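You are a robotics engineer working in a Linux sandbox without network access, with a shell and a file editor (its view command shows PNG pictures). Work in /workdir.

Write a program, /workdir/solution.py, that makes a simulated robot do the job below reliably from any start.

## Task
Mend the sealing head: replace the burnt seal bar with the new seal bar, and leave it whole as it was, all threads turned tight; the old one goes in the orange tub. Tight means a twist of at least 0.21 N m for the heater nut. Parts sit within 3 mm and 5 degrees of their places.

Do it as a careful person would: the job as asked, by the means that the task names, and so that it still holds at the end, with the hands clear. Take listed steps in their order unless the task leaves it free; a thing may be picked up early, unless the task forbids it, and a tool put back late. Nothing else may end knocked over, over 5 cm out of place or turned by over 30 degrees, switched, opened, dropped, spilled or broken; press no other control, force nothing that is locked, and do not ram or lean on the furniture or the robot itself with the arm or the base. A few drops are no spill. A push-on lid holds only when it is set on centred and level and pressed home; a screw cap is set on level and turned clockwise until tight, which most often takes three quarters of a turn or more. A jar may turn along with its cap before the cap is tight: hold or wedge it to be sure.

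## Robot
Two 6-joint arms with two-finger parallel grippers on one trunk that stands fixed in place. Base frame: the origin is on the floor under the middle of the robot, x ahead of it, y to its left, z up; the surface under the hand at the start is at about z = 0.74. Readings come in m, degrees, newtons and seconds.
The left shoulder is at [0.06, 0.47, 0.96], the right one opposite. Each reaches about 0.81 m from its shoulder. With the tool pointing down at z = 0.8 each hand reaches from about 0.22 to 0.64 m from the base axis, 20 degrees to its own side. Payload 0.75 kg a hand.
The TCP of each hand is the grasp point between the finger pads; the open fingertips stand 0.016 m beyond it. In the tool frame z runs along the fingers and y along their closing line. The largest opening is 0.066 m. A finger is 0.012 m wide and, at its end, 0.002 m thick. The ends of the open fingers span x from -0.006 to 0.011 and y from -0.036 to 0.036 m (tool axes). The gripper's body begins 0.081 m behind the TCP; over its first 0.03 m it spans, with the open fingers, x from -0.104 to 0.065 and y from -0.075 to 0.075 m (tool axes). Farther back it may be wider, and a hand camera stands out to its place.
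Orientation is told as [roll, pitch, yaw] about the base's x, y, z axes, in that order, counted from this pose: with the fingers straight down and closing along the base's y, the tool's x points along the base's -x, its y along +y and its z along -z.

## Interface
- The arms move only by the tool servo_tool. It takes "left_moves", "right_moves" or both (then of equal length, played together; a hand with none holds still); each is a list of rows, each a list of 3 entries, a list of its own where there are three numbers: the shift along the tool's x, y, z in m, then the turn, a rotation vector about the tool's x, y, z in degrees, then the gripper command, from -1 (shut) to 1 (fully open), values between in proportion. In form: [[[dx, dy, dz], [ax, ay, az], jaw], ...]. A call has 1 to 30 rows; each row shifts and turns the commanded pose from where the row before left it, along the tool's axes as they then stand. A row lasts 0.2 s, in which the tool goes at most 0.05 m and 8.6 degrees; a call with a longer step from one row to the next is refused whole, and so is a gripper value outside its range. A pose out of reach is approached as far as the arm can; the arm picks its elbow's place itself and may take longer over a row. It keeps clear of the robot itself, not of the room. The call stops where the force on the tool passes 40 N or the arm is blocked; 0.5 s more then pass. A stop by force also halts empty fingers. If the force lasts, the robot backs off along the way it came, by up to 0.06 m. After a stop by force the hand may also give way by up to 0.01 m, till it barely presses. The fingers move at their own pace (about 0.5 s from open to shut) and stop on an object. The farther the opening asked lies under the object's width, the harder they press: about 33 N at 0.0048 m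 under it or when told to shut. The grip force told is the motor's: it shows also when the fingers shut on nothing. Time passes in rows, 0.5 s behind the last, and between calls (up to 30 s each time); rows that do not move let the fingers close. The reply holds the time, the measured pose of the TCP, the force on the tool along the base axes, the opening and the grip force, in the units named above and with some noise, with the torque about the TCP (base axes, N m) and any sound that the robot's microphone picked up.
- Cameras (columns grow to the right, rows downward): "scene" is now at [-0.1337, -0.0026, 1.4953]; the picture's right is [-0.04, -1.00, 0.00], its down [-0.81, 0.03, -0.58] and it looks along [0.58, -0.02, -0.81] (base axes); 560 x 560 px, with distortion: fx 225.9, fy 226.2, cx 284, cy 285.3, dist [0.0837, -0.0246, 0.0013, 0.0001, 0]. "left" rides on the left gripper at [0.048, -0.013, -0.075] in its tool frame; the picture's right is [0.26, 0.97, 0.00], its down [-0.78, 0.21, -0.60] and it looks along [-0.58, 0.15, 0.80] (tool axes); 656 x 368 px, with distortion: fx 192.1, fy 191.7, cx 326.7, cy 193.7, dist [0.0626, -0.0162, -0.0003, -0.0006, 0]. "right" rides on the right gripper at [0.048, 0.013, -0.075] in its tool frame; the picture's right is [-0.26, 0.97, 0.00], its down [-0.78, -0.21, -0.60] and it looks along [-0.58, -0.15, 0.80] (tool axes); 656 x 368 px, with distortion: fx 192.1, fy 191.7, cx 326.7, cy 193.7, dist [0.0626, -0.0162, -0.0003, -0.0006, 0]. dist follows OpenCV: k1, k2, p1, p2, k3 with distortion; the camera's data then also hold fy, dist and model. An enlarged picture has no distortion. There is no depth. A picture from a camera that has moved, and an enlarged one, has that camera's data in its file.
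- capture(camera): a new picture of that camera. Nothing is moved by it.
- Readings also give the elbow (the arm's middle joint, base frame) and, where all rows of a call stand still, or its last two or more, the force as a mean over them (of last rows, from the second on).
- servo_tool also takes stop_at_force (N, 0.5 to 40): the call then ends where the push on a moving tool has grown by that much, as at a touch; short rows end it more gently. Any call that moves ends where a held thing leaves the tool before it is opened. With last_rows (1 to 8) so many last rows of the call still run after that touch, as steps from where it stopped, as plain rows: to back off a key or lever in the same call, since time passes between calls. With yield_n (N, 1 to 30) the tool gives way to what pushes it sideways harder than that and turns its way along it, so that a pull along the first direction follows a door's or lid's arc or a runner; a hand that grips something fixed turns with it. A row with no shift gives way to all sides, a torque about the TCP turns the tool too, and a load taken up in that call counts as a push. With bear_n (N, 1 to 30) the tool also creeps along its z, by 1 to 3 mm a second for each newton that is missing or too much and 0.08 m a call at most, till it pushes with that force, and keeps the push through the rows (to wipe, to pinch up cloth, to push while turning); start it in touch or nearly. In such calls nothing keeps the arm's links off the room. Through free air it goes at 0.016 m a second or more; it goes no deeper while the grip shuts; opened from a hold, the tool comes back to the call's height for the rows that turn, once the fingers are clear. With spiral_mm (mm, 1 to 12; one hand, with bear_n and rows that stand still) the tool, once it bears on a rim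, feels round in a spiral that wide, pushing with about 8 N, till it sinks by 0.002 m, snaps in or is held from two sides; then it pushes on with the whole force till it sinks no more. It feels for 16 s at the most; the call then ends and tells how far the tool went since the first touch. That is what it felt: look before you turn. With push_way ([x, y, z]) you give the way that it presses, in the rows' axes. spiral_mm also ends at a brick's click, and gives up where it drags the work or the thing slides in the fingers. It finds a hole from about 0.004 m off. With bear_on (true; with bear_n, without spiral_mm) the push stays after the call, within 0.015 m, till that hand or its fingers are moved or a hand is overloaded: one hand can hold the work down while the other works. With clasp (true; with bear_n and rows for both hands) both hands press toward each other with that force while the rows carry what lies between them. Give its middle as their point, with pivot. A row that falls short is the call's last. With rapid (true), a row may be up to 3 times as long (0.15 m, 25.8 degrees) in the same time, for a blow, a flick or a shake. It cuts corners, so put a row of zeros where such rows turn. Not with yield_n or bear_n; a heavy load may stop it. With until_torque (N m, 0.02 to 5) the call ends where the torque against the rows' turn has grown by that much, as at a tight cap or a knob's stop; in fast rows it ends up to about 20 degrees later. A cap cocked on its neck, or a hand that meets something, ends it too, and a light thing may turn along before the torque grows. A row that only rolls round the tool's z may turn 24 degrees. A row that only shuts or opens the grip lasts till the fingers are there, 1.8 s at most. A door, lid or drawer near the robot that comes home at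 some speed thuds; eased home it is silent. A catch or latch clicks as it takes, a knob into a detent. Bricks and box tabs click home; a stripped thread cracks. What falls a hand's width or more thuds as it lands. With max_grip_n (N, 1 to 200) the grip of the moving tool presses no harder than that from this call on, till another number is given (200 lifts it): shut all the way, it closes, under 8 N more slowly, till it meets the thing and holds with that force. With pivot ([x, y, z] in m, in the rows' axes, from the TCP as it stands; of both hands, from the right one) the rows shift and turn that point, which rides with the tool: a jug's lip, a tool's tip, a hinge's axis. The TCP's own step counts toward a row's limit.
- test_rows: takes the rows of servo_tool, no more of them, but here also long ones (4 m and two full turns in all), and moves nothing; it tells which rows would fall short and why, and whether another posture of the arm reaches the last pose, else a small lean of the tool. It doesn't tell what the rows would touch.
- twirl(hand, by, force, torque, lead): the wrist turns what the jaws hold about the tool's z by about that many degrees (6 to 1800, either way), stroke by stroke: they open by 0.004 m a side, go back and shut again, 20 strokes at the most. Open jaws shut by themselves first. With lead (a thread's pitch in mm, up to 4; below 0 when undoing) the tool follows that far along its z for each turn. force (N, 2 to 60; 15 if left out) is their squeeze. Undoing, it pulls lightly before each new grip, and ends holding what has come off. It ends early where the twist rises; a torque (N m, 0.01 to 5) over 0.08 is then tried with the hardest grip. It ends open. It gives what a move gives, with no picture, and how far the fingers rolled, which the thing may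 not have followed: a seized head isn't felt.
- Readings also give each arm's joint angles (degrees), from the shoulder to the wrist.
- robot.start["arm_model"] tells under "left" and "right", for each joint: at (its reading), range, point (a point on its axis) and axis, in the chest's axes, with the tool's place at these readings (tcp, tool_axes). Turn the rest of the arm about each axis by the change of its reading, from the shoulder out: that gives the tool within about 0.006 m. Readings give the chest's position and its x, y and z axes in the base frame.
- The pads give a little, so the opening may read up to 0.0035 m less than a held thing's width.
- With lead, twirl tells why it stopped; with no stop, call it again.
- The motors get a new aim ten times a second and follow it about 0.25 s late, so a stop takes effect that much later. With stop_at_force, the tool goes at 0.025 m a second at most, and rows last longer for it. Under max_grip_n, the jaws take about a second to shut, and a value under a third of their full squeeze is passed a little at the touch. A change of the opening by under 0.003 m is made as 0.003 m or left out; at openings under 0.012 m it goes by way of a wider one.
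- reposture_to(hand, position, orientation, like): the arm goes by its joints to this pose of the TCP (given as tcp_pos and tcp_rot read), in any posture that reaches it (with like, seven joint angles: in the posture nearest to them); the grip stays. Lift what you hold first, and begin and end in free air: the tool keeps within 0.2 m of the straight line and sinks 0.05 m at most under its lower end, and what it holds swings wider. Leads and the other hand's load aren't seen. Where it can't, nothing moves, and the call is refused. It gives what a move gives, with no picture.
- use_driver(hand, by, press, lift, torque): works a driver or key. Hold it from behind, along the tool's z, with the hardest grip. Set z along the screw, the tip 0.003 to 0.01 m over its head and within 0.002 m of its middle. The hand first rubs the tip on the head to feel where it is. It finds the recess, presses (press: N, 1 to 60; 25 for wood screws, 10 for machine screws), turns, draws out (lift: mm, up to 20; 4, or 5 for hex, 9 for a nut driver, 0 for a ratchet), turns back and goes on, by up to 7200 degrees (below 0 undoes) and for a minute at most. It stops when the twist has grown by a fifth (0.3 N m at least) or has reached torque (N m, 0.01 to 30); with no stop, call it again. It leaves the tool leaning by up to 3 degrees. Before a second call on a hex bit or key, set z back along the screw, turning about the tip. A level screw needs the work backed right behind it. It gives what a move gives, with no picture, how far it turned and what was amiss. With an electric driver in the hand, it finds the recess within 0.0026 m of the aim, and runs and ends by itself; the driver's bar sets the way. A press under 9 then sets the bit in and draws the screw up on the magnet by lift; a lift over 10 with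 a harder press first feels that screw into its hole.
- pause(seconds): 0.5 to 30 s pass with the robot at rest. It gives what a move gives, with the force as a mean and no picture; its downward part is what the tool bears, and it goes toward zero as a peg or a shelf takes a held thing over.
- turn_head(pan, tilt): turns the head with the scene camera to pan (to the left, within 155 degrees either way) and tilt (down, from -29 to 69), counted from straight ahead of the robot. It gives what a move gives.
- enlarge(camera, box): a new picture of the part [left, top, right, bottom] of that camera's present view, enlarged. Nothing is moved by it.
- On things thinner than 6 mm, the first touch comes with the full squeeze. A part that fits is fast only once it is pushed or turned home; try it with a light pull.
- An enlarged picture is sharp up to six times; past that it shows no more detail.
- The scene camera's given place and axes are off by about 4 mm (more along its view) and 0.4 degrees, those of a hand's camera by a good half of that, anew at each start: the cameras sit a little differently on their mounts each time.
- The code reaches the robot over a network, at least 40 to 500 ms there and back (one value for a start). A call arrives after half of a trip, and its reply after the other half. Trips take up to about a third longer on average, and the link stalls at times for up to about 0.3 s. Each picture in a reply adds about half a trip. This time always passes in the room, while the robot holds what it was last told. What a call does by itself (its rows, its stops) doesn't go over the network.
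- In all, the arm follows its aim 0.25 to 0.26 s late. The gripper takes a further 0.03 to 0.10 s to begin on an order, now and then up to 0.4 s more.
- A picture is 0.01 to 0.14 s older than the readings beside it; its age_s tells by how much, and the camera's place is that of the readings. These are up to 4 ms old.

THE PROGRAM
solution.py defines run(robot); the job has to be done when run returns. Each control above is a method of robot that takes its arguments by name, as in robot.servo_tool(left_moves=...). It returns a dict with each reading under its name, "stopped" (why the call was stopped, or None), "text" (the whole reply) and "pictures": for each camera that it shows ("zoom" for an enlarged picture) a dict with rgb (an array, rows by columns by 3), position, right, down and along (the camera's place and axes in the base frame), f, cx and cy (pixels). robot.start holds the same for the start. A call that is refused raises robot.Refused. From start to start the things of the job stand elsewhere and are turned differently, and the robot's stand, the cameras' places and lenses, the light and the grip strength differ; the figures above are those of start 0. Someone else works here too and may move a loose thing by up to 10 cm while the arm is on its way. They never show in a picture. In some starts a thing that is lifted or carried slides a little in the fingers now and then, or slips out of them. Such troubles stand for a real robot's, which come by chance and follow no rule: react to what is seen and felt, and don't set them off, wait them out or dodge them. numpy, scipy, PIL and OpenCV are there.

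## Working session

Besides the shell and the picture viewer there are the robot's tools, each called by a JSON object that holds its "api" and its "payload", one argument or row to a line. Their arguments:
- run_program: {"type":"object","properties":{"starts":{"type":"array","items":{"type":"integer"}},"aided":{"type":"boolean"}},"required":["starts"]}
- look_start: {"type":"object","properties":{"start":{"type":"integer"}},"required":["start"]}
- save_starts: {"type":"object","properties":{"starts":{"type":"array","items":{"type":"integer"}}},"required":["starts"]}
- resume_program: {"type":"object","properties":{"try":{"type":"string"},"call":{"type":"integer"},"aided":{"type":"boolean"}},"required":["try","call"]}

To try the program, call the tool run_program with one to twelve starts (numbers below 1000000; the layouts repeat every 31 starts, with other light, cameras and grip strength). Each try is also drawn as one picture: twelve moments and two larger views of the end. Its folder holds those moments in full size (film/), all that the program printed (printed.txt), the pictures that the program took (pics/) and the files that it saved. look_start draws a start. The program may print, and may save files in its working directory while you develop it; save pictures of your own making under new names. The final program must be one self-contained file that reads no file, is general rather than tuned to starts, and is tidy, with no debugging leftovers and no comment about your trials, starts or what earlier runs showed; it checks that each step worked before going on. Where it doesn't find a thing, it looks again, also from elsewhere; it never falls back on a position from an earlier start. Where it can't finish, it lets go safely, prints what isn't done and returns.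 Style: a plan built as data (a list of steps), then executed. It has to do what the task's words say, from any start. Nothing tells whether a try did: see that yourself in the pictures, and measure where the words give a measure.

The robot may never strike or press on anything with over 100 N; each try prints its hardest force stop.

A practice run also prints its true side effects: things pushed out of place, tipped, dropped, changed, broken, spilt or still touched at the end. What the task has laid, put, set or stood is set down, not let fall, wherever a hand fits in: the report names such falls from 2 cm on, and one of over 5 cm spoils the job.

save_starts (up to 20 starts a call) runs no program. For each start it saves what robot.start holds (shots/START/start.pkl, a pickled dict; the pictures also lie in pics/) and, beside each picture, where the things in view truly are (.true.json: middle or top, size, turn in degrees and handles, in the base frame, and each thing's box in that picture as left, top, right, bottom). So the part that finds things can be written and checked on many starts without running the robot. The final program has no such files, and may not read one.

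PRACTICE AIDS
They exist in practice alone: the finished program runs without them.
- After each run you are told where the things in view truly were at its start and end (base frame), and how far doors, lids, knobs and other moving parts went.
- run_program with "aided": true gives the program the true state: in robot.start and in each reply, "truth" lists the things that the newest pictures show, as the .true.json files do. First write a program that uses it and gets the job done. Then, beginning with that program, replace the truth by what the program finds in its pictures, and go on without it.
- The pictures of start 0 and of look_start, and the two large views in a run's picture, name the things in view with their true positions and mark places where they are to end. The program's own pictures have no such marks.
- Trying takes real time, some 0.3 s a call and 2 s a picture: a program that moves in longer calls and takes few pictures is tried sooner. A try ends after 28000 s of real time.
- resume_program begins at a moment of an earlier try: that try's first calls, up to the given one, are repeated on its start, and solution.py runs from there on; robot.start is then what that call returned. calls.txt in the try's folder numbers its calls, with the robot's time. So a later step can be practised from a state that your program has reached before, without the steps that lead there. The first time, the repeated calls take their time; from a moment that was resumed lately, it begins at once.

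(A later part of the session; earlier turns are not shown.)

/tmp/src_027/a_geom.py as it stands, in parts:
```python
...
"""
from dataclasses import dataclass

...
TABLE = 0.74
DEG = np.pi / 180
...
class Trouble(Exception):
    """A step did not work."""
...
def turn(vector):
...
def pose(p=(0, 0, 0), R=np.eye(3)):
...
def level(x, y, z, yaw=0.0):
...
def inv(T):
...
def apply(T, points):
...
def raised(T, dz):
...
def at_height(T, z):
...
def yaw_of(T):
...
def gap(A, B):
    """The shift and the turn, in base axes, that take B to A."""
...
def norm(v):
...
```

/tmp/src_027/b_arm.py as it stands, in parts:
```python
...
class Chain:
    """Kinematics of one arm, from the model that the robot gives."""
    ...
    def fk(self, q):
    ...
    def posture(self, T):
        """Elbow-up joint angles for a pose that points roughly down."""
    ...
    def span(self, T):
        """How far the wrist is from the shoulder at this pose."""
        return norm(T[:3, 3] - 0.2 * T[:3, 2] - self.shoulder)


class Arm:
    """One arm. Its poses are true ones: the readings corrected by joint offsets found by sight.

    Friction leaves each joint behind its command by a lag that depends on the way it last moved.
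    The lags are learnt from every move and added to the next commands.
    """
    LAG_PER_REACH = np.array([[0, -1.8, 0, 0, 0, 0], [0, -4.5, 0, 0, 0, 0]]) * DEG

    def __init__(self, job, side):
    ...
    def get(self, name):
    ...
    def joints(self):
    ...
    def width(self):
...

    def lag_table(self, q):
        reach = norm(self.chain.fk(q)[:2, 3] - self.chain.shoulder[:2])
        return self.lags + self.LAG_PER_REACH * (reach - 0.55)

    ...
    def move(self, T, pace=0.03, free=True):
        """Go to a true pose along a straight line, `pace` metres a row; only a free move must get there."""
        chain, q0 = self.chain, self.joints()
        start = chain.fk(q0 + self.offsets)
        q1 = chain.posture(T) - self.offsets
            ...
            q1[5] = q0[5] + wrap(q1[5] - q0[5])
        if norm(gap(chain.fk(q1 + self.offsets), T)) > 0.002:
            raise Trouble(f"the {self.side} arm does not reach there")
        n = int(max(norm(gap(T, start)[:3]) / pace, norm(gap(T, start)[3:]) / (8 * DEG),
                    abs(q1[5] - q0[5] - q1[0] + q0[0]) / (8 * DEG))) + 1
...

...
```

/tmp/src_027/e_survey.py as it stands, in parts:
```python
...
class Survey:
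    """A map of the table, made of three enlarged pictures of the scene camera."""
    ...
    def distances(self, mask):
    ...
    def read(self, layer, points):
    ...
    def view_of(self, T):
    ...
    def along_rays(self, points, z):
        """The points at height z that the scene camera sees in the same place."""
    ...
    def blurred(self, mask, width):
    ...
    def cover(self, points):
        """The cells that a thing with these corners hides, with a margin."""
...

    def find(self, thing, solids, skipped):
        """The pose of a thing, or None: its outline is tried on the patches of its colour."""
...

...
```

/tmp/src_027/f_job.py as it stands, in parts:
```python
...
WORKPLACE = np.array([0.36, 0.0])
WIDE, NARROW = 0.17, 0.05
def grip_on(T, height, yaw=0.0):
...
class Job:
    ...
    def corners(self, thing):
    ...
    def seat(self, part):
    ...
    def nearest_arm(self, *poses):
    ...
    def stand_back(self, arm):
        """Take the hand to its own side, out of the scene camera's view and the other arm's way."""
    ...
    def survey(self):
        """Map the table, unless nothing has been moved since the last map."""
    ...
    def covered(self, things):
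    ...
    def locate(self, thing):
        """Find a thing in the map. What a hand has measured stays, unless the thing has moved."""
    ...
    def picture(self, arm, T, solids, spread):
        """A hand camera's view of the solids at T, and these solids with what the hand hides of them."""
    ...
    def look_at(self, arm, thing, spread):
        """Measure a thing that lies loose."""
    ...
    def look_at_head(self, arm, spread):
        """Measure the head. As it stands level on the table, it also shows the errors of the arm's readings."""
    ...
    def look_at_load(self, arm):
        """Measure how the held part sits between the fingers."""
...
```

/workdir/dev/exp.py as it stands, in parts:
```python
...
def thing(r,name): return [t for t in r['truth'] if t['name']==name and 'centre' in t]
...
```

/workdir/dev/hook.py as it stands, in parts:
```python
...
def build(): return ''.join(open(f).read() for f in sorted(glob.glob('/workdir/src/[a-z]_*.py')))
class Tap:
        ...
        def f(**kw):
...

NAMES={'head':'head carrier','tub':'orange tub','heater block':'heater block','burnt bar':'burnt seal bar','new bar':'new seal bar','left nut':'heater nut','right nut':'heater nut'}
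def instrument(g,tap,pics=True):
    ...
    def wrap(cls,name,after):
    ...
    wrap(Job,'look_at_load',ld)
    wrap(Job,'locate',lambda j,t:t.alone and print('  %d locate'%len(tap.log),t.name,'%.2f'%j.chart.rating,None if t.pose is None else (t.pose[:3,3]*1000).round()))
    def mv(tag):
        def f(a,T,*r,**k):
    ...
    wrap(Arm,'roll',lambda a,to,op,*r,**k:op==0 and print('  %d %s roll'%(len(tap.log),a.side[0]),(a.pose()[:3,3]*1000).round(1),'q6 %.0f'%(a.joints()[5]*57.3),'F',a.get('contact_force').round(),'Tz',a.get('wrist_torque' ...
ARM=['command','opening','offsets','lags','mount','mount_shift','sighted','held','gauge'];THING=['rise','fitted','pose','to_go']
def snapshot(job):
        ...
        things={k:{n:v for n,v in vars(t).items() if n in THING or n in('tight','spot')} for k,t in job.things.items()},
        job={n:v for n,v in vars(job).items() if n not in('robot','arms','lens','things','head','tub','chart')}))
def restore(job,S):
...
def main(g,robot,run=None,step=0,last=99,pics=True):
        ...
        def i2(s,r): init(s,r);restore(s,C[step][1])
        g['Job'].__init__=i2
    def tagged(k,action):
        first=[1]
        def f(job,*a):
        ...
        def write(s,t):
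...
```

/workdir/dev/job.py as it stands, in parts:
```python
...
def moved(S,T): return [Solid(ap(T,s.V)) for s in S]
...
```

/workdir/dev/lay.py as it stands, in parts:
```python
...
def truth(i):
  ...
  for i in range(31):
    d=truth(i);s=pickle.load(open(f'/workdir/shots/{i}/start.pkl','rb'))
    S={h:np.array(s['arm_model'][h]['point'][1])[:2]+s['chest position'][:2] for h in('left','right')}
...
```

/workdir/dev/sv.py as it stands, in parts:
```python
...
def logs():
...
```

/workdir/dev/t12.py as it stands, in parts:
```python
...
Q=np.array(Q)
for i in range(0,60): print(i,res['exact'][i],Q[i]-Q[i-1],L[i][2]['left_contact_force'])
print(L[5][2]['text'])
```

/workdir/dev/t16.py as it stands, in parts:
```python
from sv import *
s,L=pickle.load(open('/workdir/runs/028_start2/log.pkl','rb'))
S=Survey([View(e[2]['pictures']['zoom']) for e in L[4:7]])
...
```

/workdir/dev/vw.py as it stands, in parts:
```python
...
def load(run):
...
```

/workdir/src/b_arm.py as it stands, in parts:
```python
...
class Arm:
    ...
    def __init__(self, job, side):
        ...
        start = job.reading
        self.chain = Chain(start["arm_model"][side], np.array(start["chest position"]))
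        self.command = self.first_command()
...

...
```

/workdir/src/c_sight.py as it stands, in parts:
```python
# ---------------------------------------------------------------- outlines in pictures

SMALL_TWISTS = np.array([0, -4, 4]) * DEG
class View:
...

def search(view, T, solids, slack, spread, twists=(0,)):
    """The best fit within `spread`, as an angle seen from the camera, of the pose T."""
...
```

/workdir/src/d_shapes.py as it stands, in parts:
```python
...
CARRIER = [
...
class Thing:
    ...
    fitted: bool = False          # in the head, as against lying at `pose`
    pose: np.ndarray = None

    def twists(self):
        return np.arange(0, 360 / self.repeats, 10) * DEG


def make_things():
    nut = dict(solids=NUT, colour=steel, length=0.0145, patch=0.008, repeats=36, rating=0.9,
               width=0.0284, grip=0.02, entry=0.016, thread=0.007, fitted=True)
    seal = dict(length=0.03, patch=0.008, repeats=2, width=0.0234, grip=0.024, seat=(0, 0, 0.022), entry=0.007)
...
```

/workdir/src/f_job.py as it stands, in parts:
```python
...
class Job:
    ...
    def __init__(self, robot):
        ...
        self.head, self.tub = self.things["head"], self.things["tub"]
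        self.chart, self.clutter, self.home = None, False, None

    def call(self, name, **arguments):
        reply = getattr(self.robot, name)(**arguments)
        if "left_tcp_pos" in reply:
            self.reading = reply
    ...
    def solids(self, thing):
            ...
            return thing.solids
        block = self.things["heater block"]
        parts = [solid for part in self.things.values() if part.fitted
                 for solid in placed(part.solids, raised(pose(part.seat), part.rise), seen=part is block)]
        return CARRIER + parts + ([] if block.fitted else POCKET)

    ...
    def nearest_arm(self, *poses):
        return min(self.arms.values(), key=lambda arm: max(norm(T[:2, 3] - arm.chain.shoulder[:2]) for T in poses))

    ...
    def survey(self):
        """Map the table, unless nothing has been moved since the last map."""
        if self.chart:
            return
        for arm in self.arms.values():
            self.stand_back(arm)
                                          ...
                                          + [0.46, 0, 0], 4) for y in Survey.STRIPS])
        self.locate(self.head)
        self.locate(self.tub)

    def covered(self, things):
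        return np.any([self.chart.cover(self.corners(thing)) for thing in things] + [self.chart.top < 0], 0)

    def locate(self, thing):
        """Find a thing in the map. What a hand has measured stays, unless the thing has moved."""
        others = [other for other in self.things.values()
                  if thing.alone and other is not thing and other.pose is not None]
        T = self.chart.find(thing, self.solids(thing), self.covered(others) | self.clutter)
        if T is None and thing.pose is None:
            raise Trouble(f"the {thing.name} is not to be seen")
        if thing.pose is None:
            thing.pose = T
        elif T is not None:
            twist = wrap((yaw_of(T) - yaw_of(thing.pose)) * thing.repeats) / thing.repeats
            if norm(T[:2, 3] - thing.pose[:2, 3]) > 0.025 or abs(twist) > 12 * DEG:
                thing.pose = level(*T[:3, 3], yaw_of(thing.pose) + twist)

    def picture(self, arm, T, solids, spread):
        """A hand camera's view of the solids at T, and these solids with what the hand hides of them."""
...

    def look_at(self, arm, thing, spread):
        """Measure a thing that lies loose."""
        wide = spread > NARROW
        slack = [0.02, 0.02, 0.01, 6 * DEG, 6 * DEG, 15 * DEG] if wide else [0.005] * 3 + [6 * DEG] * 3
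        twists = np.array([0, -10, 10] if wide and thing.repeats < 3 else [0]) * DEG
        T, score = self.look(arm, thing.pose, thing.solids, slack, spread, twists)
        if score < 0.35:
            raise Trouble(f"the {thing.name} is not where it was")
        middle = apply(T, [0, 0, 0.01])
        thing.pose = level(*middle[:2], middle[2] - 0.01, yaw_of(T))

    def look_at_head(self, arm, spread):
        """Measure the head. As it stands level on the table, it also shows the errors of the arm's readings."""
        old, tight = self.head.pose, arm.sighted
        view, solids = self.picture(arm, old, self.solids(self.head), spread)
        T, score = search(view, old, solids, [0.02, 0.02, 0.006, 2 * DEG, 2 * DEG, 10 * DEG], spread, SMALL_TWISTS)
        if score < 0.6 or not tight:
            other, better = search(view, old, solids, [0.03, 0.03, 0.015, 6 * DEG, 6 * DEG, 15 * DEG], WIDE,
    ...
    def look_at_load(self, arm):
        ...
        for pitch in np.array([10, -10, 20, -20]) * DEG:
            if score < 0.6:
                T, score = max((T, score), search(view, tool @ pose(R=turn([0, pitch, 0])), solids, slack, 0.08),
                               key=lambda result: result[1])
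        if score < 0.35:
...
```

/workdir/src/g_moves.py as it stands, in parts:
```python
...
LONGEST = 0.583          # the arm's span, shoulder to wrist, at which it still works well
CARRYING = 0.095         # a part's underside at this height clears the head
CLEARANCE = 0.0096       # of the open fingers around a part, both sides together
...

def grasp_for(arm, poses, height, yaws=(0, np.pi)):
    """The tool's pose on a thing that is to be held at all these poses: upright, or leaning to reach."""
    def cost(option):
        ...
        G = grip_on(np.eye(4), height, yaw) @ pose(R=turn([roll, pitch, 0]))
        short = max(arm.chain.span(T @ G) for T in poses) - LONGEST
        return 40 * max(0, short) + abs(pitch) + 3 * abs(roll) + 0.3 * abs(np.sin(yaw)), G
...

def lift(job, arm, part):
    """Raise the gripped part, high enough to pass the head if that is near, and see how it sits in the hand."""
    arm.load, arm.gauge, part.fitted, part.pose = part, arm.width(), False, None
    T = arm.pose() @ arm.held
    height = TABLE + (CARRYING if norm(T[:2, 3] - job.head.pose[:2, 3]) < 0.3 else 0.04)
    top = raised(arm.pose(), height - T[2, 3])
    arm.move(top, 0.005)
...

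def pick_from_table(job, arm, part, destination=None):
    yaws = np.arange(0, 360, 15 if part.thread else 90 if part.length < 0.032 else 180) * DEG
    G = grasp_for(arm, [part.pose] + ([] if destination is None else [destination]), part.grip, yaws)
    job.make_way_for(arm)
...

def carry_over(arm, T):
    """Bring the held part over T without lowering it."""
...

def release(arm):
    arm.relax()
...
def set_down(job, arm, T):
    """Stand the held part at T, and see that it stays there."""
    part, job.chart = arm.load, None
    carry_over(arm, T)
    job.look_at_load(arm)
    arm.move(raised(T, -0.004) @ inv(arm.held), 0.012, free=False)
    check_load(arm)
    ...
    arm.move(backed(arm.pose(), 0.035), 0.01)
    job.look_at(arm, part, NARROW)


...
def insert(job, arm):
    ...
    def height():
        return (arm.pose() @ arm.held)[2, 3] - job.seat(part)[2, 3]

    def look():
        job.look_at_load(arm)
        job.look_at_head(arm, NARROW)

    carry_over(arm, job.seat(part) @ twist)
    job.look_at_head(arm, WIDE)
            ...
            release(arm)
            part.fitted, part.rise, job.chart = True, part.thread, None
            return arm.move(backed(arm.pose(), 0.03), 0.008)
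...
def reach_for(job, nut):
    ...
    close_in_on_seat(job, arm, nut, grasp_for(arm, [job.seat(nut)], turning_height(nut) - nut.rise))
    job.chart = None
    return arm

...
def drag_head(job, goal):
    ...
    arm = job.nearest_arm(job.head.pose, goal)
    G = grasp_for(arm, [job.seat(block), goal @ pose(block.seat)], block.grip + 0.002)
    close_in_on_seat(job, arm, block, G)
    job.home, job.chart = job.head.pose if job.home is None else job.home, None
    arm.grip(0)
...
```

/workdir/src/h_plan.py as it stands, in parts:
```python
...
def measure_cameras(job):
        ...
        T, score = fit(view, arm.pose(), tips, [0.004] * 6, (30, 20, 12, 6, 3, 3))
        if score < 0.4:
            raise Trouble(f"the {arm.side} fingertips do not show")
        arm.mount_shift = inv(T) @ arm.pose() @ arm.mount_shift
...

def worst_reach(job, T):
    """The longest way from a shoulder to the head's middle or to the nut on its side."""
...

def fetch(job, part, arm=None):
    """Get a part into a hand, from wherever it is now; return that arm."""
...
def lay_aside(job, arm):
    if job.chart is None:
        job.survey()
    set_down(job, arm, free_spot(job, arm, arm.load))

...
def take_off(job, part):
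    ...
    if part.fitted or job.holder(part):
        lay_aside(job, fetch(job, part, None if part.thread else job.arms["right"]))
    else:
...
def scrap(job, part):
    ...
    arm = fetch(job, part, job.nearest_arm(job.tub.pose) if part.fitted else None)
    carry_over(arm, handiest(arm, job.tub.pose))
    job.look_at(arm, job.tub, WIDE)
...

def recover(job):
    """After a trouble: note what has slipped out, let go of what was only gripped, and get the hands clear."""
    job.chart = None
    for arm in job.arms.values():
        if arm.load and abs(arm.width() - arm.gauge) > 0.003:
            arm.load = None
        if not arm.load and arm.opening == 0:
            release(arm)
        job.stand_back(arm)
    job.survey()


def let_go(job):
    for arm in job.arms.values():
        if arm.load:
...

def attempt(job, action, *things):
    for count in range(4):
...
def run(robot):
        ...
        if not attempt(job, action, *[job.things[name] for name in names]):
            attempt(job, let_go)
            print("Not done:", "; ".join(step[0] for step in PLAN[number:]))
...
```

View /tmp/m.png

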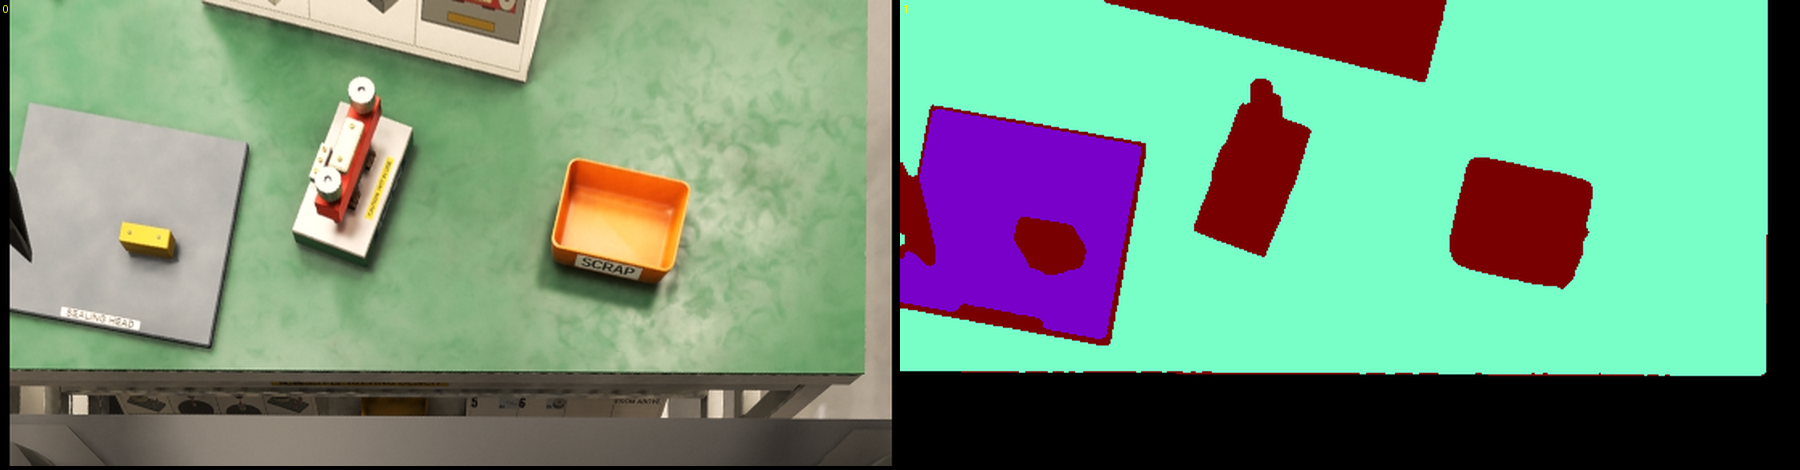

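```bash
cd /workdir && python3 - <<'E'
p='src/e_survey.py';s=open(p).read()
a=s.index('    def find(self')
s=s[:a]+'''    def patches(self, thing, skipped):
        """For each cell: how much of the thing's colour lies about it."""
        share = self.blurred(thing.colour(*cv2.split(self.colour)) & (self.ground < self.top) & ~skipped, thing.patch)
        return share * (self.blurred(self.ground, 0.03) > 0.3) if thing.alone else share

    def refine(self, T, solids):
        """The best pose on the table close to T, and the share of the outline that shows there."""
        T, score = search(self.view_of(T), T, solids, [0.01, 0.01, 0.001, 0.01, 0.01, 0.3], 0.015, SMALL_TWISTS, 2)
        return level(*T[:2, 3], TABLE, yaw_of(T)), score

    def find(self, thing, solids, skipped):
        """The poses at which a thing may lie, the likeliest first: its outline is tried on patches of its colour."""
        patches, found = self.patches(thing, skipped), []
        places = self.along_rays(self.points, TABLE + corners_of(solids)[:, 2].max() / 2)
        for _ in range(6):
            peak = np.unravel_index(patches.argmax(), patches.shape)
            if patches[peak] < 0.12:
                break
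            T = level(*places[peak][:2], TABLE)
            rough = [level(*self.along_rays(guess[:3, 3], TABLE), yaw_of(guess))
                     for guess in guesses(self.view_of(T), T, solids, 0.015 + 0.6 * thing.length, thing.twists())]
            T, score = best(self.refine(T, solids) for T in rough)
            if thing.repeats == 1:
                T, score = best([(T, score), self.refine(T @ level(0, 0, 0, np.pi), solids)])
            found.append((T, score + patches[peak] / 2))
            patches[norm(places - places[peak]) < 0.02 + thing.length] = 0
        return sorted(found, key=lambda result: -result[1])

    def clearance(self, corners):
        """How far each cell is from all that stands on the green, but for the thing with these corners."""
        return self.distances(self.green | (self.distances(self.top) < 0.01) | self.cover(corners))


'''
open(p,'w').write(s)
p='src/c_sight.py';s=open(p).read()
a=s.index('def search(view')
s=s[:a]+'''def best(results):
    return max(results, key=lambda result: result[1])


def search(view, T, solids, slack, spread, twists=(0,), count=4):
    """The best fit within `spread`, as an angle seen from the camera, of the pose T."""
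    return best(fit(view, T, solids, slack, start=S) for S in [T] + guesses(view, T, solids, spread, twists, count))


'''
open(p,'w').write(s)
E
cd dev; cat > sv2.py <<'E'
from sv import *
import multiprocessing as mp
def one(a):
    i,(s,L)=a
    t0=time.time();S=Survey([View(e[2]['pictures']['zoom']) for e in L[-3:]]);T=truth(i);th=make_things()
    head=CARRIER+placed(BLOCK,level(0,0,.042),True)+[s for k in(-1,1) for s in placed(NUT,level(k*STUD_X,0,.06),True)]
    out=[];oth=S.top<0
    for n,k in(('head carrier','head'),('orange tub','tub'),('new seal bar','new bar'),('','left nut'),('','burnt bar'),('','heater block')):
        t=th[k];sol=head if k=='head' else t.solids;F=S.find(t,sol,oth if t.alone else S.top<0)+[(None,0)]*2;per=360/t.repeats;P,r=F[0]
        if n and P is not None: oth=oth|S.cover(apply(P,corners_of(sol)))
        if n in T and P is not None: out.append('%.2f/%.2f %-11s %4.0f'%(r,F[1][1],((P[:2,3]-T[n]['centre'][:2])*1000).round(0),(yaw_of(P)/DEG-T[n]['yaw']+per/2)%per-per/2))
        else: out.append('%.2f'%r)
    return '%2d '%i+' | '.join(out)+' %.0fs'%(time.time()-t0)
cv2.setNumThreads(1)
with mp.Pool(2) as p: print('\n'.join(p.map(one,list(logs()))))
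E
OMP_NUM_THREADS=1 python3 sv2.py
```

```text
 1 1.03/0.96 [-3. -2.]     -0 | 0.85/0.73 [-6. -2.]      1 | 0.91/0.00 [-3. -3.]     -1 | 1.17 | 0.72 | 0.00 13s
 2 0.91/0.87 [ -4. -11.]   -0 | 0.72/0.57 [-7. -7.]     -0 | 1.08/0.70 [  4. -11.]   -1 | 0.93 | 0.88 | 0.00 13s
 3 1.03/0.81 [-3.  4.]      0 | 0.89/0.40 [-4. -1.]     -0 | 1.19/0.31 [ 2. 10.]     -0 | 0.96 | 0.45 | 0.00 13s
 4 1.09/0.90 [9. 1.]        0 | 0.71/0.47 [ 8. -3.]      0 | 1.07/0.81 [14.  8.]      1 | 1.04 | 0.42 | 0.00 13s
 5 1.04/0.82 [-9. -0.]      0 | 0.71/0.57 [-10.   0.]    1 | 1.15/0.00 [-6. -0.]      1 | 0.99 | 0.00 | 0.00 12s
 6 1.12/0.91 [ 3. -3.]      0 | 0.72/0.64 [  4. -11.]    0 | 1.16/0.00 [ 5. -3.]     -7 | 1.06 | 0.52 | 0.00 12s
 7 1.03/0.45 [12. -3.]     -0 | 0.76/0.47 [ 34. -15.]   -1 | 1.14/0.56 [21.  1.]     -2 | 0.93 | 0.76 | 0.00 11s
 8 1.02/0.91 [-2.  6.]      0 | 0.71/0.59 [-0. -1.]     -0 | 1.30/0.00 [ 3. 10.]      0 | 0.98 | 0.53 | 0.00 12s
 9 0.92/0.91 [-8.  1.]     -0 | 0.64/0.44 [-13.   4.]   -0 | 1.17/0.48 [-10.  -3.]   -1 | 0.97 | 0.45 | 0.00 14s
10 1.18/0.93 [16. -2.]      0 | 0.89/0.33 [17. -7.]      0 | 1.18/0.55 [18.  2.]      0 | 1.04 | 0.98 | 0.00 14s
11 1.05/0.77 [1. 3.]        0 | 0.72/0.54 [ 8. -2.]      0 | 0.82/0.56 [-1.  1.]      0 | 0.87 | 0.81 | 0.00 11s
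12 1.09/0.91 [9. 9.]        0 | 0.81/0.52 [6. 6.]       -0 | 0.71/0.60 [6. 9.]        1 | 1.10 | 0.82 | 0.00 11s
17 1.00/0.94 [10. -0.]      1 | 0.95/0.63 [ 8. -3.]      0 | 1.16/0.48 [11.  1.]      0 | 1.01 | 0.69 | 0.00 12s
25 1.10/0.99 [1. 3.]        0 | 0.76/0.50 [-0.  2.]      0 | 0.52/0.27 [-8. 11.]     30 | 0.93 | 0.80 | 0.00 12s
27 1.05/0.93 [-6. -2.]      0 | 0.86/0.60 [-7. -4.]      1 | 1.13/0.40 [-9. -3.]      0 | 0.93 | 0.89 | 0.00 12s
28 1.13/0.90 [-3.  5.]     -0 | 0.82/0.52 [-5. -1.]      1 | 1.13/0.00 [-5.  4.]      0 | 0.94 | 0.67 | 0.00 12s
29 0.86/0.49 [-7.  2.]     -0 | 0.73/0.59 [-12.   1.]   -0 | 1.03/0.71 [0. 4.]       -3 | 0.92 | 0.81 | 0.00 12s
30 1.07/0.87 [ 4. -6.]      0 | 0.55/0.46 [ 11. -14.]   -0 | 1.16/0.28 [ 3. -6.]      0 | 0.96 | 0.37 | 0.00 13s
```

```bash
cd /workdir/dev && cat > t17.py <<'E'
from vw import *
for i in (0,2,29):
  s=pickle.load(open(f'/workdir/shots/{i}/start.pkl','rb'))
  for side in('left','right'):
    c=Chain(s['arm_model'][side],np.array(s['chest position']))
    best_=max((c.span(c.fk(np.array([0,.8,e,0,1,0]))),e) for e in np.arange(-1,1.5,.02))
    print(i,side,c.shoulder.round(4),'max span %.4f at elbow %.1f'%(best_[0],best_[1]/DEG),[ (e,round(c.span(c.fk(np.array([0,.8,e*DEG,0,1,0]))),3)) for e in (0,10,20,30,40,50)],s['arm_model'][side]['range'][3],s['arm_model'][side]['range'][1],s['arm_model'][side]['range'][5])
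E
python3 t17.py; cd ..; grep -h "locate\|see tub\|see new" runs/028_start17/trace.txt runs/028_start28/trace.txt | cut -c1-100; awk '/step 9 call/,/step 10 call/' runs/028_start17/trace.txt | cut -c1-150
```

```text
0 left [0.06 0.47 0.96] max span 0.6056 at elbow 11.5 [(0, np.float64(0.603)), (10, np.float64(0.606)), (20, np.float64(0.604)), (30, np.float64(0.598)), (40, np.float64(0.587)), (50, np.float64(0.571))] [2.0, 178.0] [-104.0, 70.0] [-105.0, 126.0]
0 right [ 0.06 -0.47  0.96] max span 0.6057 at elbow 11.5 [(0, np.float64(0.603)), (10, np.float64(0.606)), (20, np.float64(0.604)), (30, np.float64(0.598)), (40, np.float64(0.587)), (50, np.float64(0.571))] [2.0, 178.0] [-104.0, 70.0] [-105.0, 126.0]
2 left [0.06 0.47 0.96] max span 0.6057 at elbow 11.5 [(0, np.float64(0.603)), (10, np.float64(0.606)), (20, np.float64(0.604)), (30, np.float64(0.598)), (40, np.float64(0.587)), (50, np.float64(0.571))] [2.0, 178.0] [-104.0, 70.0] [-105.0, 126.0]
2 right [ 0.06 -0.47  0.96] max span 0.6057 at elbow 11.5 [(0, np.float64(0.603)), (10, np.float64(0.606)), (20, np.float64(0.604)), (30, np.float64(0.598)), (40, np.float64(0.587)), (50, np.float64(0.571))] [2.0, 178.0] [-104.0, 70.0] [-105.0, 126.0]
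29 left [0.06 0.47 0.96] max span 0.6056 at elbow 11.5 [(0, np.float64(0.603)), (10, np.float64(0.606)), (20, np.float64(0.604)), (30, np.float64(0.598)), (40, np.float64(0.587)), (50, np.float64(0.571))] [2.0, 178.0] [-104.0, 70.0] [-105.0, 126.0]
29 right [ 0.06 -0.47  0.96] max span 0.6057 at elbow 11.5 [(0, np.float64(0.603)), (10, np.float64(0.606)), (20, np.float64(0.604)), (30, np.float64(0.598)), (40, np.float64(0.587)), (50, np.float64(0.571))] [2.0, 178.0] [-104.0, 70.0] [-105.0, 126.0]
  7 locate new bar 1.15 [552.  18. 740.]
  298 see tub 0.84 [11.9 -2.5 -2.5] [ 1.  -0.1  1. ]
  310 locate new bar 1.18 [552.  18. 740.]
  312 see new bar 0.64 [-2.8  7.6  3.3] [ 4.2 -0.2 -0.8]
  314 see new bar 0.70 [ 1.7  0.3 -1.6] [1.4 0.8 0.1]
  326 see new bar 0.71 [ 0.7 -0.7  1.6] [ 1.6  0.5 -0.2]
  331 locate new bar 1.18 [439. 252. 747.]
  333 see new bar 0.73 [-2. -3.  0.] [-1.2  0.5 -0.9]
  335 see new bar 0.79 [ 0.2  0.9 -0.5] [0.3 0.5 0. ]
  379 locate heater block 1.08 [ 429. -185.  743.]
  412 locate right nut 1.13 [ 325. -191.  740.]
  505 locate left nut 1.28 [370. 198. 748.]
  7 locate new bar 1.15 [555. 132. 740.]
  271 see tub 0.78 [ 8.3 -6.8 -2.5] [2.4 0.5 1.9]
  283 locate new bar 1.16 [555. 132. 740.]
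  285 see new bar 0.66 [10.   9.  -2.3] [2.5 0.2 1.2]
  287 see new bar 0.73 [ 1.2  0.6 -0.2] [ 0.7 -0.6 -0.4]
  302 see new bar 0.71 [ 0.8 -3.3  0.8] [-2.5  0.1 -0.3]
  307 locate new bar 1.14 [441. 281. 746.]
  309 see new bar 0.64 [-0.1 -1.8 -2.2] [-1.8 -3.1 -0.5]
  311 see new bar 0.79 [-0.8  0.8  3.2] [1.7 1.6 0.4]
  356 locate heater block 1.15 [ 363. -199.  742.]
  390 locate right nut 1.17 [ 423. -190.  740.]
  516 locate left nut 1.29 [422. 216. 748.]
 [step 9 call 305 t 491.8]
  306 r mv [ 486. -309.  870.] e [-1.1  0.6 -0.1  0.2 -0.   0. ] F [-1. -0. -5.] w 0.0334
  307 r mv [ 277. -440.  947.] e [-3.2 -0.2 -3.1  0.2  0.6  0.5] F [6. 2. 0.] w 0.0334
  310 locate new bar 1.18 [552.  18. 740.]
  311 l mv [503.  22. 835.] e [1.  1.  2.4 0.  0.1 0.4] F [-6.  8.  2.] w 0.0429
  312 see new bar 0.64 [-2.8  7.6  3.3] [ 4.2 -0.2 -0.8]
  313 l mv [534.  27. 793.] e [ 1.4  0.8  1.9 -0.1 -0.1  0.3] F [-7.  9.  3.] w 0.0429
  314 see new bar 0.70 [ 1.7  0.3 -1.6] [1.4 0.8 0.1]
  315 l mv [552.  25. 766.] e [0.5 0.3 0.5 0.2 0.1 0.4] F [-9. 10.  3.] w 0.0429
  316 l st [552.  24. 765.] e [ 0.6 -0.  -0.4  0.4  0.5 -0.1] F [-6.  6.  2.] w 0.0429
  318 l mv [554.  26. 858.] e [ 0.4  1.5 -0.7  0.2  0.3  0.2] F [ 0. -1. -6.] w 0.0235
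  319 load 0.58 [-0.8 -1.2  1.7] [ 0.  -1.1  0. ]
      held [13.2 -1.2 20.7] tilt 34.9
  320 l mv [441. 254. 859.] e [ 1.2 -1.5  1.5 -0.4 -0.2  0. ] F [ 6. -4. -5.] w 0.0235
  321 load 0.65 [ 1.7  0.7 -0.1] [0.  0.6 0.1]
      held [15.1 -0.5 20.5] tilt 35.6
  322 l mv! [439. 253. 771.] e [-1.6 -0.8  1.8 -0.   0.1 -0.3] F [-11.   5.  15.] w 0.0238
  325 l mv [423. 262. 803.] e [ 1.1 -1.2  2.6 -0.5 -0.2 -0.2] F [ 4. -3. -5.] w 0.0334
  326 see new bar 0.71 [ 0.7 -0.7  1.6] [ 1.6  0.5 -0.2]
  327 l mv [388. 282. 858.] e [-1.3 -0.8  1.2  0.2 -0.2 -0.3] F [ 4. -4. -3.] w 0.0334
  328 l mv [277. 438. 944.] e [-2.9 -2.2 -5.7 -1.2  0.3 -0.8] F [ 1. -0. -5.] w 0.0334
  331 locate new bar 1.18 [439. 252. 747.]
  332 l mv [435. 252. 854.] e [-3.3 -0.5 -1.9  0.2  0.6 -0.3] F [-6.  4.  1.] w 0.0436
  333 see new bar 0.73 [-2. -3.  0.] [-1.2  0.5 -0.9]
  334 l mv [436. 248. 802.] e [ 0.7 -2.4  0.2  0.3  0.4 -0.3] F [2. 0. 3.] w 0.0436
  335 see new bar 0.79 [ 0.2  0.9 -0.5] [0.3 0.5 0. ]
  336 l mv [436. 250. 771.] e [-0.5 -1.6  0.5  0.   0.2 -0.3] F [ 1. -1.  2.] w 0.0436
  337 l st [436. 250. 770.] e [ 0.2 -1.  -0.5  0.   0.1 -0.1] F [ 1. -1.  3.] w 0.0436
  339 l mv [436. 253. 857.] e [-0.5  1.2 -1.9  0.1  0.1 -0.2] F [ 0. -1. -6.] w 0.0235
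  340 load 0.81 [-0.5 -1.  -0.9] [-0.  -0.3 -0.2]
      held [ 0.1 -1.  22.6] tilt 0.3
  341 l mv [341.   6. 857.] e [ 0.   2.8  0.   0.4 -0.3  0.2] F [-5. 10. -2.] w 0.0235
  342 see head 0.71 [-0.5 -5.4  0.7] [-0.4 -0.  -2.5]
  343 l mv [338.   4. 795.] e [ 0.7  2.6 -4.4  0.6  0.1  0.3] F [-6.  8. -0.] w 0.0235
  344 load 0.83 [0.  0.2 0.4] [ 0.   0.7 -0.1]
      held [ 0.4 -0.8 23.1] tilt 0.4
  345 see head 0.76 [-0.2  0.2  1.3] [ 0.3  0.6 -0.1]
  351 l st [337.  -0. 796.] e [-0.2  0.5 -1.4 -0.2 -0.  -0.1] F [  6. -11.  -5.] w 0.0235
  352 l mv! [339.  -4. 789.] e [ 2.1 -3.   3.5 -0.8 -0.5 -0.1] F [-3.  6. -1.] w 0.0235
  354 load 0.81 [0.  0.2 0.1] [ 0.  -0.8 -0.1]
      held [ 0.1 -0.6 23.2] tilt 0.4
  355 see head 0.71 [ 0.8 -0.  -0.9] [-0.3 -0.5 -0.2]
  356 l mv [339.  -3. 800.] e [ 0.2 -0.4  1.6 -0.   0.  -0. ] F [-0. -1. -6.] w 0.0235
  357 l mv [337.   0. 801.] e [ 0.5 -0.1  1.1 -0.  -0.1  0.1] F [-6. 10. -1.] w 0.0235
  358 load 0.84 [-0.4  0.3  0.6] [ 0.  -0.1  0. ]
      held [-0.4 -0.4 23.8] tilt 0.5
  359 see head 0.75 [-0.  -0.2 -0.1] [-0.   0.   0.1]
  364 l st [336.   0. 798.] e [-0.3  0.2  0.7 -0.1  0.2  0.1] F [-1.  3. -0.] w 0.0235
  365 l mv! [336.   0. 787.] e [-0.2  0.2  1.2 -0.1  0.2 -0.4] F [1. 0. 8.] w 0.0235
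  366 l mv! [337.  -0. 784.] e [ 0.7 -0.4  0.8 -0.2 -0.2  0.1] F [ 0. -0.  6.] w 0.0235
  368 load 0.72 [ 0.2  0.2 -0.4] [-0.  -0.4  0. ]
      held [-0.3 -0.2 23.4] tilt 0.9
  369 see head 0.69 [-0.   0.   0.2] [-0.2 -0.1  0. ]
  372 l mv [336.   1. 815.] e [ 0.2  0.2  3.8 -0.5 -0.2 -0.1] F [ 0. -1. -4.] w 0.0334
  373 see head 0.69 [ 0.2  0.1 -0.1] [ 0.1 -0.4  0. ]
  374 seat new bar rise 0.0 0.78 [-0.2  0.1 -1.4] [-1.2  0.7  0. ]
set the heater block back
 [step 10 call 374 t 593.3]
```

```bash
cd /workdir/dev && cat > t18.py <<'E'
from vw import *
s,L=pickle.load(open('/workdir/runs/028_start2/log.pkl','rb'))
c=Chain(s['arm_model']['left'],np.array(s['chest position']))
for r in np.arange(.57,.61,.005):
    T=grip_on(level(.06+r*.56,.47-r*.828,.86),0,2.8);q=c.posture(T);print('%.3f'%c.span(T),'%.4f'%norm(gap(c.fk(q),T)),q/DEG, '%.3f'%c.span(c.fk(q)))
for a,b,r in L[15:22]: print(r['left_tcp_pos'],r['left_tcp_rot'],r['left_joint angles'],r['left_contact_force'])
print(c.points,c.tool)
E
python3 t18.py
```

```text
0.578 0.0000 [  55.93   51.63   45.94   -0.03   82.4  -143.68] 0.578
0.583 0.0000 [  55.93   53.34   42.67   -0.03   83.96 -143.68] 0.583
0.588 0.0000 [  55.93   55.22   39.02   -0.03   85.72 -143.68] 0.588
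0.593 0.0000 [  55.93   57.38   34.83   -0.03   87.76 -143.68] 0.593
0.598 0.0000 [  55.93   59.99   29.73   -0.03   90.25 -143.68] 0.598
0.603 0.0000 [  55.93   63.62   22.54   -0.03   93.8  -143.68] 0.603
0.608 0.0056 [  55.93   75.51   -1.31   -0.03  105.77 -143.69] 0.602
0.613 0.0197 [  55.93   81.06  -12.36   -0.03  111.27 -143.69] 0.593
0.618 0.0270 [  55.93   82.16  -14.44   -0.03  112.24 -143.69] 0.591
[0.5036, 0.1276, 0.8038] [1.6, -1.0, -18.3] [38.3, 52.3, 0.0, 55.7, -1.9, 71.7, 20.6] [-6.2, 5.3, 0.8]
[0.5035, 0.1279, 0.8037] [1.7, -0.9, -18.3] [38.3, 52.4, 0.0, 55.7, -2.0, 71.8, 20.6] [-5.4, 3.1, 2.1]
[0.4969, 0.1324, 0.8041] [2.3, 1.4, -18.2] [38.3, 52.5, 0.0, 55.4, -1.8, 74.3, 20.6] [-7.5, 6.0, -22.1]
[0.4048, 0.0143, 0.8058] [4.3, 1.4, -17.4] [53.8, 59.7, 0.0, 40.8, -2.6, 83.2, 36.7] [-9.6, 23.1, -17.9]
[0.4001, -0.0107, 0.8058] [4.5, 1.5, -17.7] [55.6, 70.6, 0.0, 19.1, -2.6, 94.3, 37.7] [-7.4, 19.8, -14.3]
[0.4012, -0.0089, 0.8045] [4.5, 1.9, -17.7] [55.3, 70.4, 0.0, 19.7, -2.4, 94.1, 37.4] [5.5, -7.1, 0.0]
[0.4024, -0.0103, 0.8099] [4.2, 1.5, -17.7] [55.3, 70.4, 0.0, 18.7, -2.4, 94.6, 37.4] [3.4, -4.9, 0.2]
[[0.06 0.47 0.91]
 [0.06 0.47 0.96]
 [0.13 0.42 1.25]
 [0.28 0.29 1.27]
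 [0.35 0.22 1.28]
 [0.35 0.22 1.17]] [[-1.    0.   -0.01  0.35]
 [ 0.    1.    0.01  0.22]
 [ 0.01  0.01 -1.    1.08]
 [ 0.    0.    0.    1.  ]]
```

```bash
cd /workdir && python3 - <<'E'
def sub(p,*pairs):
    s=open(p).read()
    for a,b in pairs:
        assert a in s,(p,a)
        s=s.replace(a,b)
    open(p,'w').write(s)
def between(p,a,b,new):
    s=open(p).read();i=s.index(a);j=s.index(b,i) if b else len(s);open(p,'w').write(s[:i]+new+s[j:])

sub('src/b_arm.py',('''        return norm(T[:3, 3] - 0.2 * T[:3, 2] - self.shoulder)
''','''        return norm(T[:3, 3] - 0.2 * T[:3, 2] - self.shoulder)

    def within_reach(self, T):
        """The pose itself, or leaning outward just so far that the arm need not be stretched straight."""
        axis = np.cross(T[:3, 3] - self.shoulder, [0, 0, 1])
        for lean in np.arange(0, 20, 0.5) * DEG:
            leaning = pose(T[:3, 3], turn(lean * axis / norm(axis)) @ T[:3, :3])
            if self.span(leaning) < 0.596:
                return leaning
        raise Trouble("the place is out of reach")
'''),('''        chain, q0 = self.chain, self.joints()
        start =''','''        chain, q0, T = self.chain, self.joints(), self.chain.within_reach(T)
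        start ='''),('''        if norm(gap(chain.fk(q1 + self.offsets), T)) > 0.002:
            raise Trouble(f"the {self.side} arm does not reach there")
''',''),('''    def lag_table(self, q):''','''    def carried(self):
        """The pose of the part in the hand."""
        return self.pose() @ self.held

    def distance(self, T):
        return norm(T[:2, 3] - self.chain.shoulder[:2])

    def lag_table(self, q):'''),('''        reach = norm(self.chain.fk(q)[:2, 3] - self.chain.shoulder[:2])
        return self.lags + self.LAG_PER_REACH * (reach - 0.55)''','''        return self.lags + self.LAG_PER_REACH * (self.distance(self.chain.fk(q)) - 0.55)'''))

sub('src/d_shapes.py',('''    pose: np.ndarray = None
''','''    pose: np.ndarray = None       # as if it lay level
    lean: np.ndarray = None       # from there to how it truly lies, if a hand camera has seen that
'''))

sub('src/f_job.py',('''        self.chart, self.clutter, self.home = None, False, None''','''        self.chart, self.charted, self.clutter, self.home = None, False, False, None'''),
('''        block = self.things["heater block"]
        parts = [solid for part in self.things.values() if part.fitted
                 for solid in placed(part.solids, raised(pose(part.seat), part.rise), seen=part is block)]
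        return CARRIER + parts + ([] if block.fitted else POCKET)''','''        parts = [solid for part in self.things.values() if part.fitted
                 for solid in placed(part.solids, raised(pose(part.seat), part.rise), seen="bar" not in part.name)]
        return CARRIER + parts + ([] if self.things["heater block"].fitted else POCKET)'''),
('''key=lambda arm: max(norm(T[:2, 3] - arm.chain.shoulder[:2]) for T in poses))''','''key=lambda arm: max(map(arm.distance, poses)))'''),
('''        if self.chart:
            return
''','''        if self.charted:
            return
'''),('''        self.locate(self.head)
        self.locate(self.tub)
''','''        self.locate(self.head)
        self.locate(self.tub)
        self.charted = True
'''),("if score < 0.6 or not tight:","if score < 0.5 or not tight:"),('''        if score < 0.4:
            raise Trouble("the head''','''        if score < 0.35:
            raise Trouble("the head'''),
('''                T, score = max((T, score), search(view, tool @ pose(R=turn([0, pitch, 0])), solids, slack, 0.08),
                               key=lambda result: result[1])''','''                T, score = best([(T, score), search(view, tool @ pose(R=turn([0, pitch, 0])), solids, slack, 0.08)])'''),
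("            if score < 0.6:\n                T, score = best([(T, score), search(view, tool","            if score < 0.55:\n                T, score = best([(T, score), search(view, tool"))
between('src/f_job.py','    def locate(self','    def picture(','''    def locate(self, thing):
        """Find a thing in the map. What a hand has measured stays, unless the thing has moved."""
        others = [other for other in self.things.values() if other is not thing and other.pose is not None]
        found = self.chart.find(thing, self.solids(thing), self.covered(others) | self.clutter & thing.alone)
        T, rating = best([(thing.pose, thing.rating)] + [(thing.pose, rating + 0.15) if thing.lies_at(T) else (T, rating)
                                                         for T, rating in found])
        if T is None:
            raise Trouble(f"the {thing.name} is not to be seen")
        if T is not thing.pose:
            thing.pose, thing.lean = T, None

''')
between('src/f_job.py','    def look_at(self','    def look_at_head(','''    def look_at(self, arm, thing, spread):
        """Measure a thing that lies loose, perhaps tilted on the edge of the board."""
        wide, start = spread > NARROW, thing.pose if thing.lean is None else thing.pose @ thing.lean
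        slack = [0.02, 0.02, 0.01, 6 * DEG, 6 * DEG, 15 * DEG] if wide else [0.005] * 3 + [6 * DEG] * 3
        view, solids = self.picture(arm, start, thing.solids, spread)
        T, score = search(view, start, solids, slack, spread, thing.twists(10 * wide))
        if score < 0.55 and wide:
            for tip in np.array([(0, 0, 0), (22, 0, 0), (-22, 0, 0), (0, 12, 0), (0, -12, 0)]) * DEG:
                start = thing.pose @ pose(R=turn(tip))
                T, score = best([(T, score), search(view, start, solids, slack, spread, thing.twists(40))])
        if score < 0.35:
            raise Trouble(f"the {thing.name} is not where it was")
        thing.pose = level(*apply(T, [0, 0, 0.01]) - [0, 0, 0.01], yaw_of(T))
        thing.lean = inv(thing.pose) @ T

''')
between('src/d_shapes.py','    def twists(self','\n\ndef make_things','''    def twists(self, most=180):
        """The turns of up to so many degrees at which it looks different."""
        return np.array([a for a in range(-most, most + 1, 10) if -180 < a * self.repeats <= 180]) * DEG

    def lies_at(self, T):
        return (self.pose is not None and norm(T[:2, 3] - self.pose[:2, 3]) < 0.025
                and abs(wrap((yaw_of(T) - yaw_of(self.pose)) * self.repeats)) < 12 * DEG * self.repeats)
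''')

sub('src/g_moves.py',('def grasp_for(arm, poses, height, yaws=(0, np.pi)):','def grasp_for(arm, poses, height, yaws=(0, np.pi), longest=LONGEST):'),
('for T in poses) - LONGEST','for T in poses) - longest'),
('''def pick_from_table(job, arm, part, destination=None):''','''def pick_from_table(job, arm, part):'''),
('''[part.pose] + ([] if destination is None else [destination]), part.grip''','''[part.pose], part.grip'''),
('''    part, job.chart = arm.load, None
    carry_over(arm, T)
    job.look_at_load(arm)
''','''    part, job.charted = arm.load, False
    carry_over(job, arm, T)
    with suppress(Trouble):
        job.look_at_load(arm)
'''),('''    T = arm.pose() @ arm.held
    release(arm)
    part.pose = level(*T[:3, 3], yaw_of(T))''','''    T = arm.carried()
    release(arm)
    part.pose, part.lean = level(*T[:3, 3], yaw_of(T)), None'''),
("    job.look_at(arm, part, NARROW)\n","    job.look_at(arm, part, WIDE)\n"),
("return (arm.pose() @ arm.held)[2, 3] - job.seat","return arm.carried()[2, 3] - job.seat"),
("    def look():\n","    def look():\n        check_load(arm)\n"),
("    carry_over(arm, job.seat(part) @ twist)","    carry_over(job, arm, job.seat(part) @ twist)"),
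("part.fitted, part.rise, job.chart = True, part.thread, None","part.fitted, part.rise, job.charted = True, part.thread, False"),
("    job.chart = None\n    return arm","    job.charted = False\n    return arm"),
("job.home, job.chart = job.head.pose if job.home is None else job.home, None","job.home, job.charted = job.head.pose if job.home is None else job.home, False"),
("block.grip + 0.002)","block.grip + 0.002, longest=0.57)"),
)
between('src/g_moves.py','def lift(job','def pick_from_table','''def rise_to(arm, height):
    """Raise the held part straight up to this height over the table."""
    for _ in range(2):
        rest = TABLE + height - arm.carried()[2, 3]
        if rest > 0.006:
            arm.move(raised(arm.pose(), rest), 0.005)


def lift(job, arm, part):
    """Raise the gripped part till it is free, and see how it sits in the hand."""
    height = max(CARRYING, part.seat[2] + part.entry + 0.015) if part.fitted else LOW
    arm.load, arm.gauge, part.fitted, part.pose = part, arm.width(), False, None
    rise_to(arm, height)
    check_load(arm)
    job.look_at_load(arm)


''')
between('src/g_moves.py','def carry_over(','def release(','''def carry_over(job, arm, T):
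    """Bring the held part over T, high enough to pass the head if that is in the way."""
    way = np.linspace(arm.carried()[:2, 3], T[:2, 3], 20)
    rise_to(arm, CARRYING if norm(way - job.head.pose[:2, 3]).min() < 0.17 else LOW)
    arm.move(at_height(T, max(arm.carried()[2, 3], T[2, 3] + 0.03)) @ inv(arm.held), 0.025)
    check_load(arm)


''')
sub('src/g_moves.py',("CARRYING = 0.095         # a part's underside at this height clears the head","LOW, CARRYING = 0.045, 0.095     # a part's underside at these heights clears the tub, and the head"),
("    height = max(CARRYING, part.seat[2] + part.entry + 0.015) if part.fitted else LOW","    height = CARRYING if part.fitted else LOW"))
sub('src/a_geom.py',("from dataclasses","from contextlib import suppress\nfrom dataclasses"))

sub('src/h_plan.py',('''    if job.chart is None:
        job.survey()
''',''),("    carry_over(arm, handiest(arm, job.tub.pose))","    carry_over(job, arm, handiest(arm, job.tub.pose))"),
('''        lay_aside(job, fetch(job, part, None if part.thread else job.arms["right"]))''','''        roomy = job.nearest_arm(job.tub.pose)
        lay_aside(job, fetch(job, part, roomy if not part.thread and roomy.distance(job.head.pose) < 0.572 else None))'''))
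between('src/h_plan.py','def worst_reach','def fetch(','''def overreach(job, T):
    """By how much the head at T is too far for easy work.

    Each nut needs one arm upright over it, and the bar needs both; but the arm by the tub may lean.
    """
    nuts = [T @ pose((x, 0, 0)) for x in (-STUD_X, STUD_X)]
    ways = [job.nearest_arm(nut).distance(nut) for nut in nuts] + [job.arms["left"].distance(T)]
    leaning = job.arms["right"].distance(T)
    return max(0, max(ways) - 0.552) + 0.4 * max(0, leaning - 0.552)


def draw_near(job):
    job.survey()
    start, chart = job.head.pose, job.chart
    if overreach(job, start) < 0.015:
        return
    clearance, inland = chart.clearance(job.corners(job.head)), chart.distances(chart.top)
    foot = apply(start, [[x, y, 0] for x in np.linspace(-0.085, 0.085, 9) for y in (-0.048, 0.048)])

    def cost(T):
        shift = T[:3, 3] - start[:3, 3]
        room = chart.read(clearance, foot + np.linspace(0.2, 1, 9)[:, None, None] * shift).min()
        edge = chart.read(inland, T[None, None, :3, 3]).min()
        return 0.08 * norm(shift) + overreach(job, T) + 3 * max(0, 0.015 - room) + 1.5 * max(0, 0.062 - edge)

    goal = min((level(*(WORKPLACE + [dx, dy]), TABLE, yaw_of(start)) for dx in np.arange(-0.06, 0.06, 0.005)
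                for dy in np.arange(-0.05, 0.051, 0.005)), key=cost)
    drag_head(job, goal)
    if overreach(job, job.head.pose) > overreach(job, goal) + 0.02:
        raise Trouble("the head is not yet within reach")


''')
between('src/h_plan.py','def recover(job)','def attempt(','''def recover(job):
    """After a trouble: note what has slipped out, set down or let go of all else, and get the hands clear."""
    job.charted = False
    for arm in job.arms.values():
        if arm.load and abs(arm.width() - arm.gauge) > 0.003:
            arm.load = None
        if arm.load:
            lay_aside(job, arm)
        elif arm.opening == 0:
            release(arm)
        job.stand_back(arm)


''')
sub('src/h_plan.py',('''                recover(job)
''','''                recover(job)
                job.survey()
'''),("attempt(job, let_go)","attempt(job, recover)"))
sub('dev/hook.py',("THING=['rise','fitted','pose','to_go']","THING=['rise','fitted','pose','to_go','lean']"),("'head','tub','chart')}","'head','tub','chart','charted')}"),
("'%.2f'%j.chart.rating,None","st.get('found'),None"),
("    def mv(tag):","""    fd=g['Survey'].find
    def find(s,*a): r=fd(s,*a);st['found']=[round(float(x[1]),2) for x in r[:3]];return r
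    g['Survey'].find=find
    def mv(tag):"""),("lambda j,t:t.alone and print('  %d locate'","lambda j,t:print('  %d locate'"),
("        g['Job'].__init__=i2\n","        g['Job'].__init__=i2\n        plan[step]=(plan[step][0],lambda job,*a,f=plan[step][1]:(job.chart or not any(x.load for x in job.arms.values()) and job.survey(),f(job,*a)),*plan[step][2:])\n"))
E
cat > dev/test_bar.py <<'E'
import sys;sys.path.insert(0,'/workdir/dev')
from hook import *
exec(build())
def shuffle(job,part):
    arm=fetch(job,part)
    T=arm.carried()
    arm.move(pose((-.03,.04,.03))@arm.pose(),.01);check_load(arm);job.look_at_load(arm)
    lay_aside(job,arm)
PLAN[2:]=[('shuffle',shuffle,'new bar')]*2
run0=run
def run(robot): main(globals(),robot)
E
cp dev/test_bar.py solution.py; python3 -c "
import sys;sys.path.insert(0,'dev')
from hook import *
exec(build())
t=make_things()
print(t['left nut'].twists(),t['left nut'].twists(10),t['new bar'].twists(0),t['new bar'].twists(40)/DEG,len(t['new bar'].twists()),len(t['head'].twists()))"; grep -n "job.chart\b" src/[gh]*.py
```

```text
[0.] [0.] [0.] [-40. -30. -20. -10.   0.  10.  20.  30.  40.] 18 36
src/g_moves.py:108:    chart, options = job.chart, []
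src/h_plan.py:19:        job.clutter = (job.chart.ground == 0) & ~job.covered([job.head, job.tub, bar])
src/h_plan.py:37:    start, chart = job.head.pose, job.chart
```

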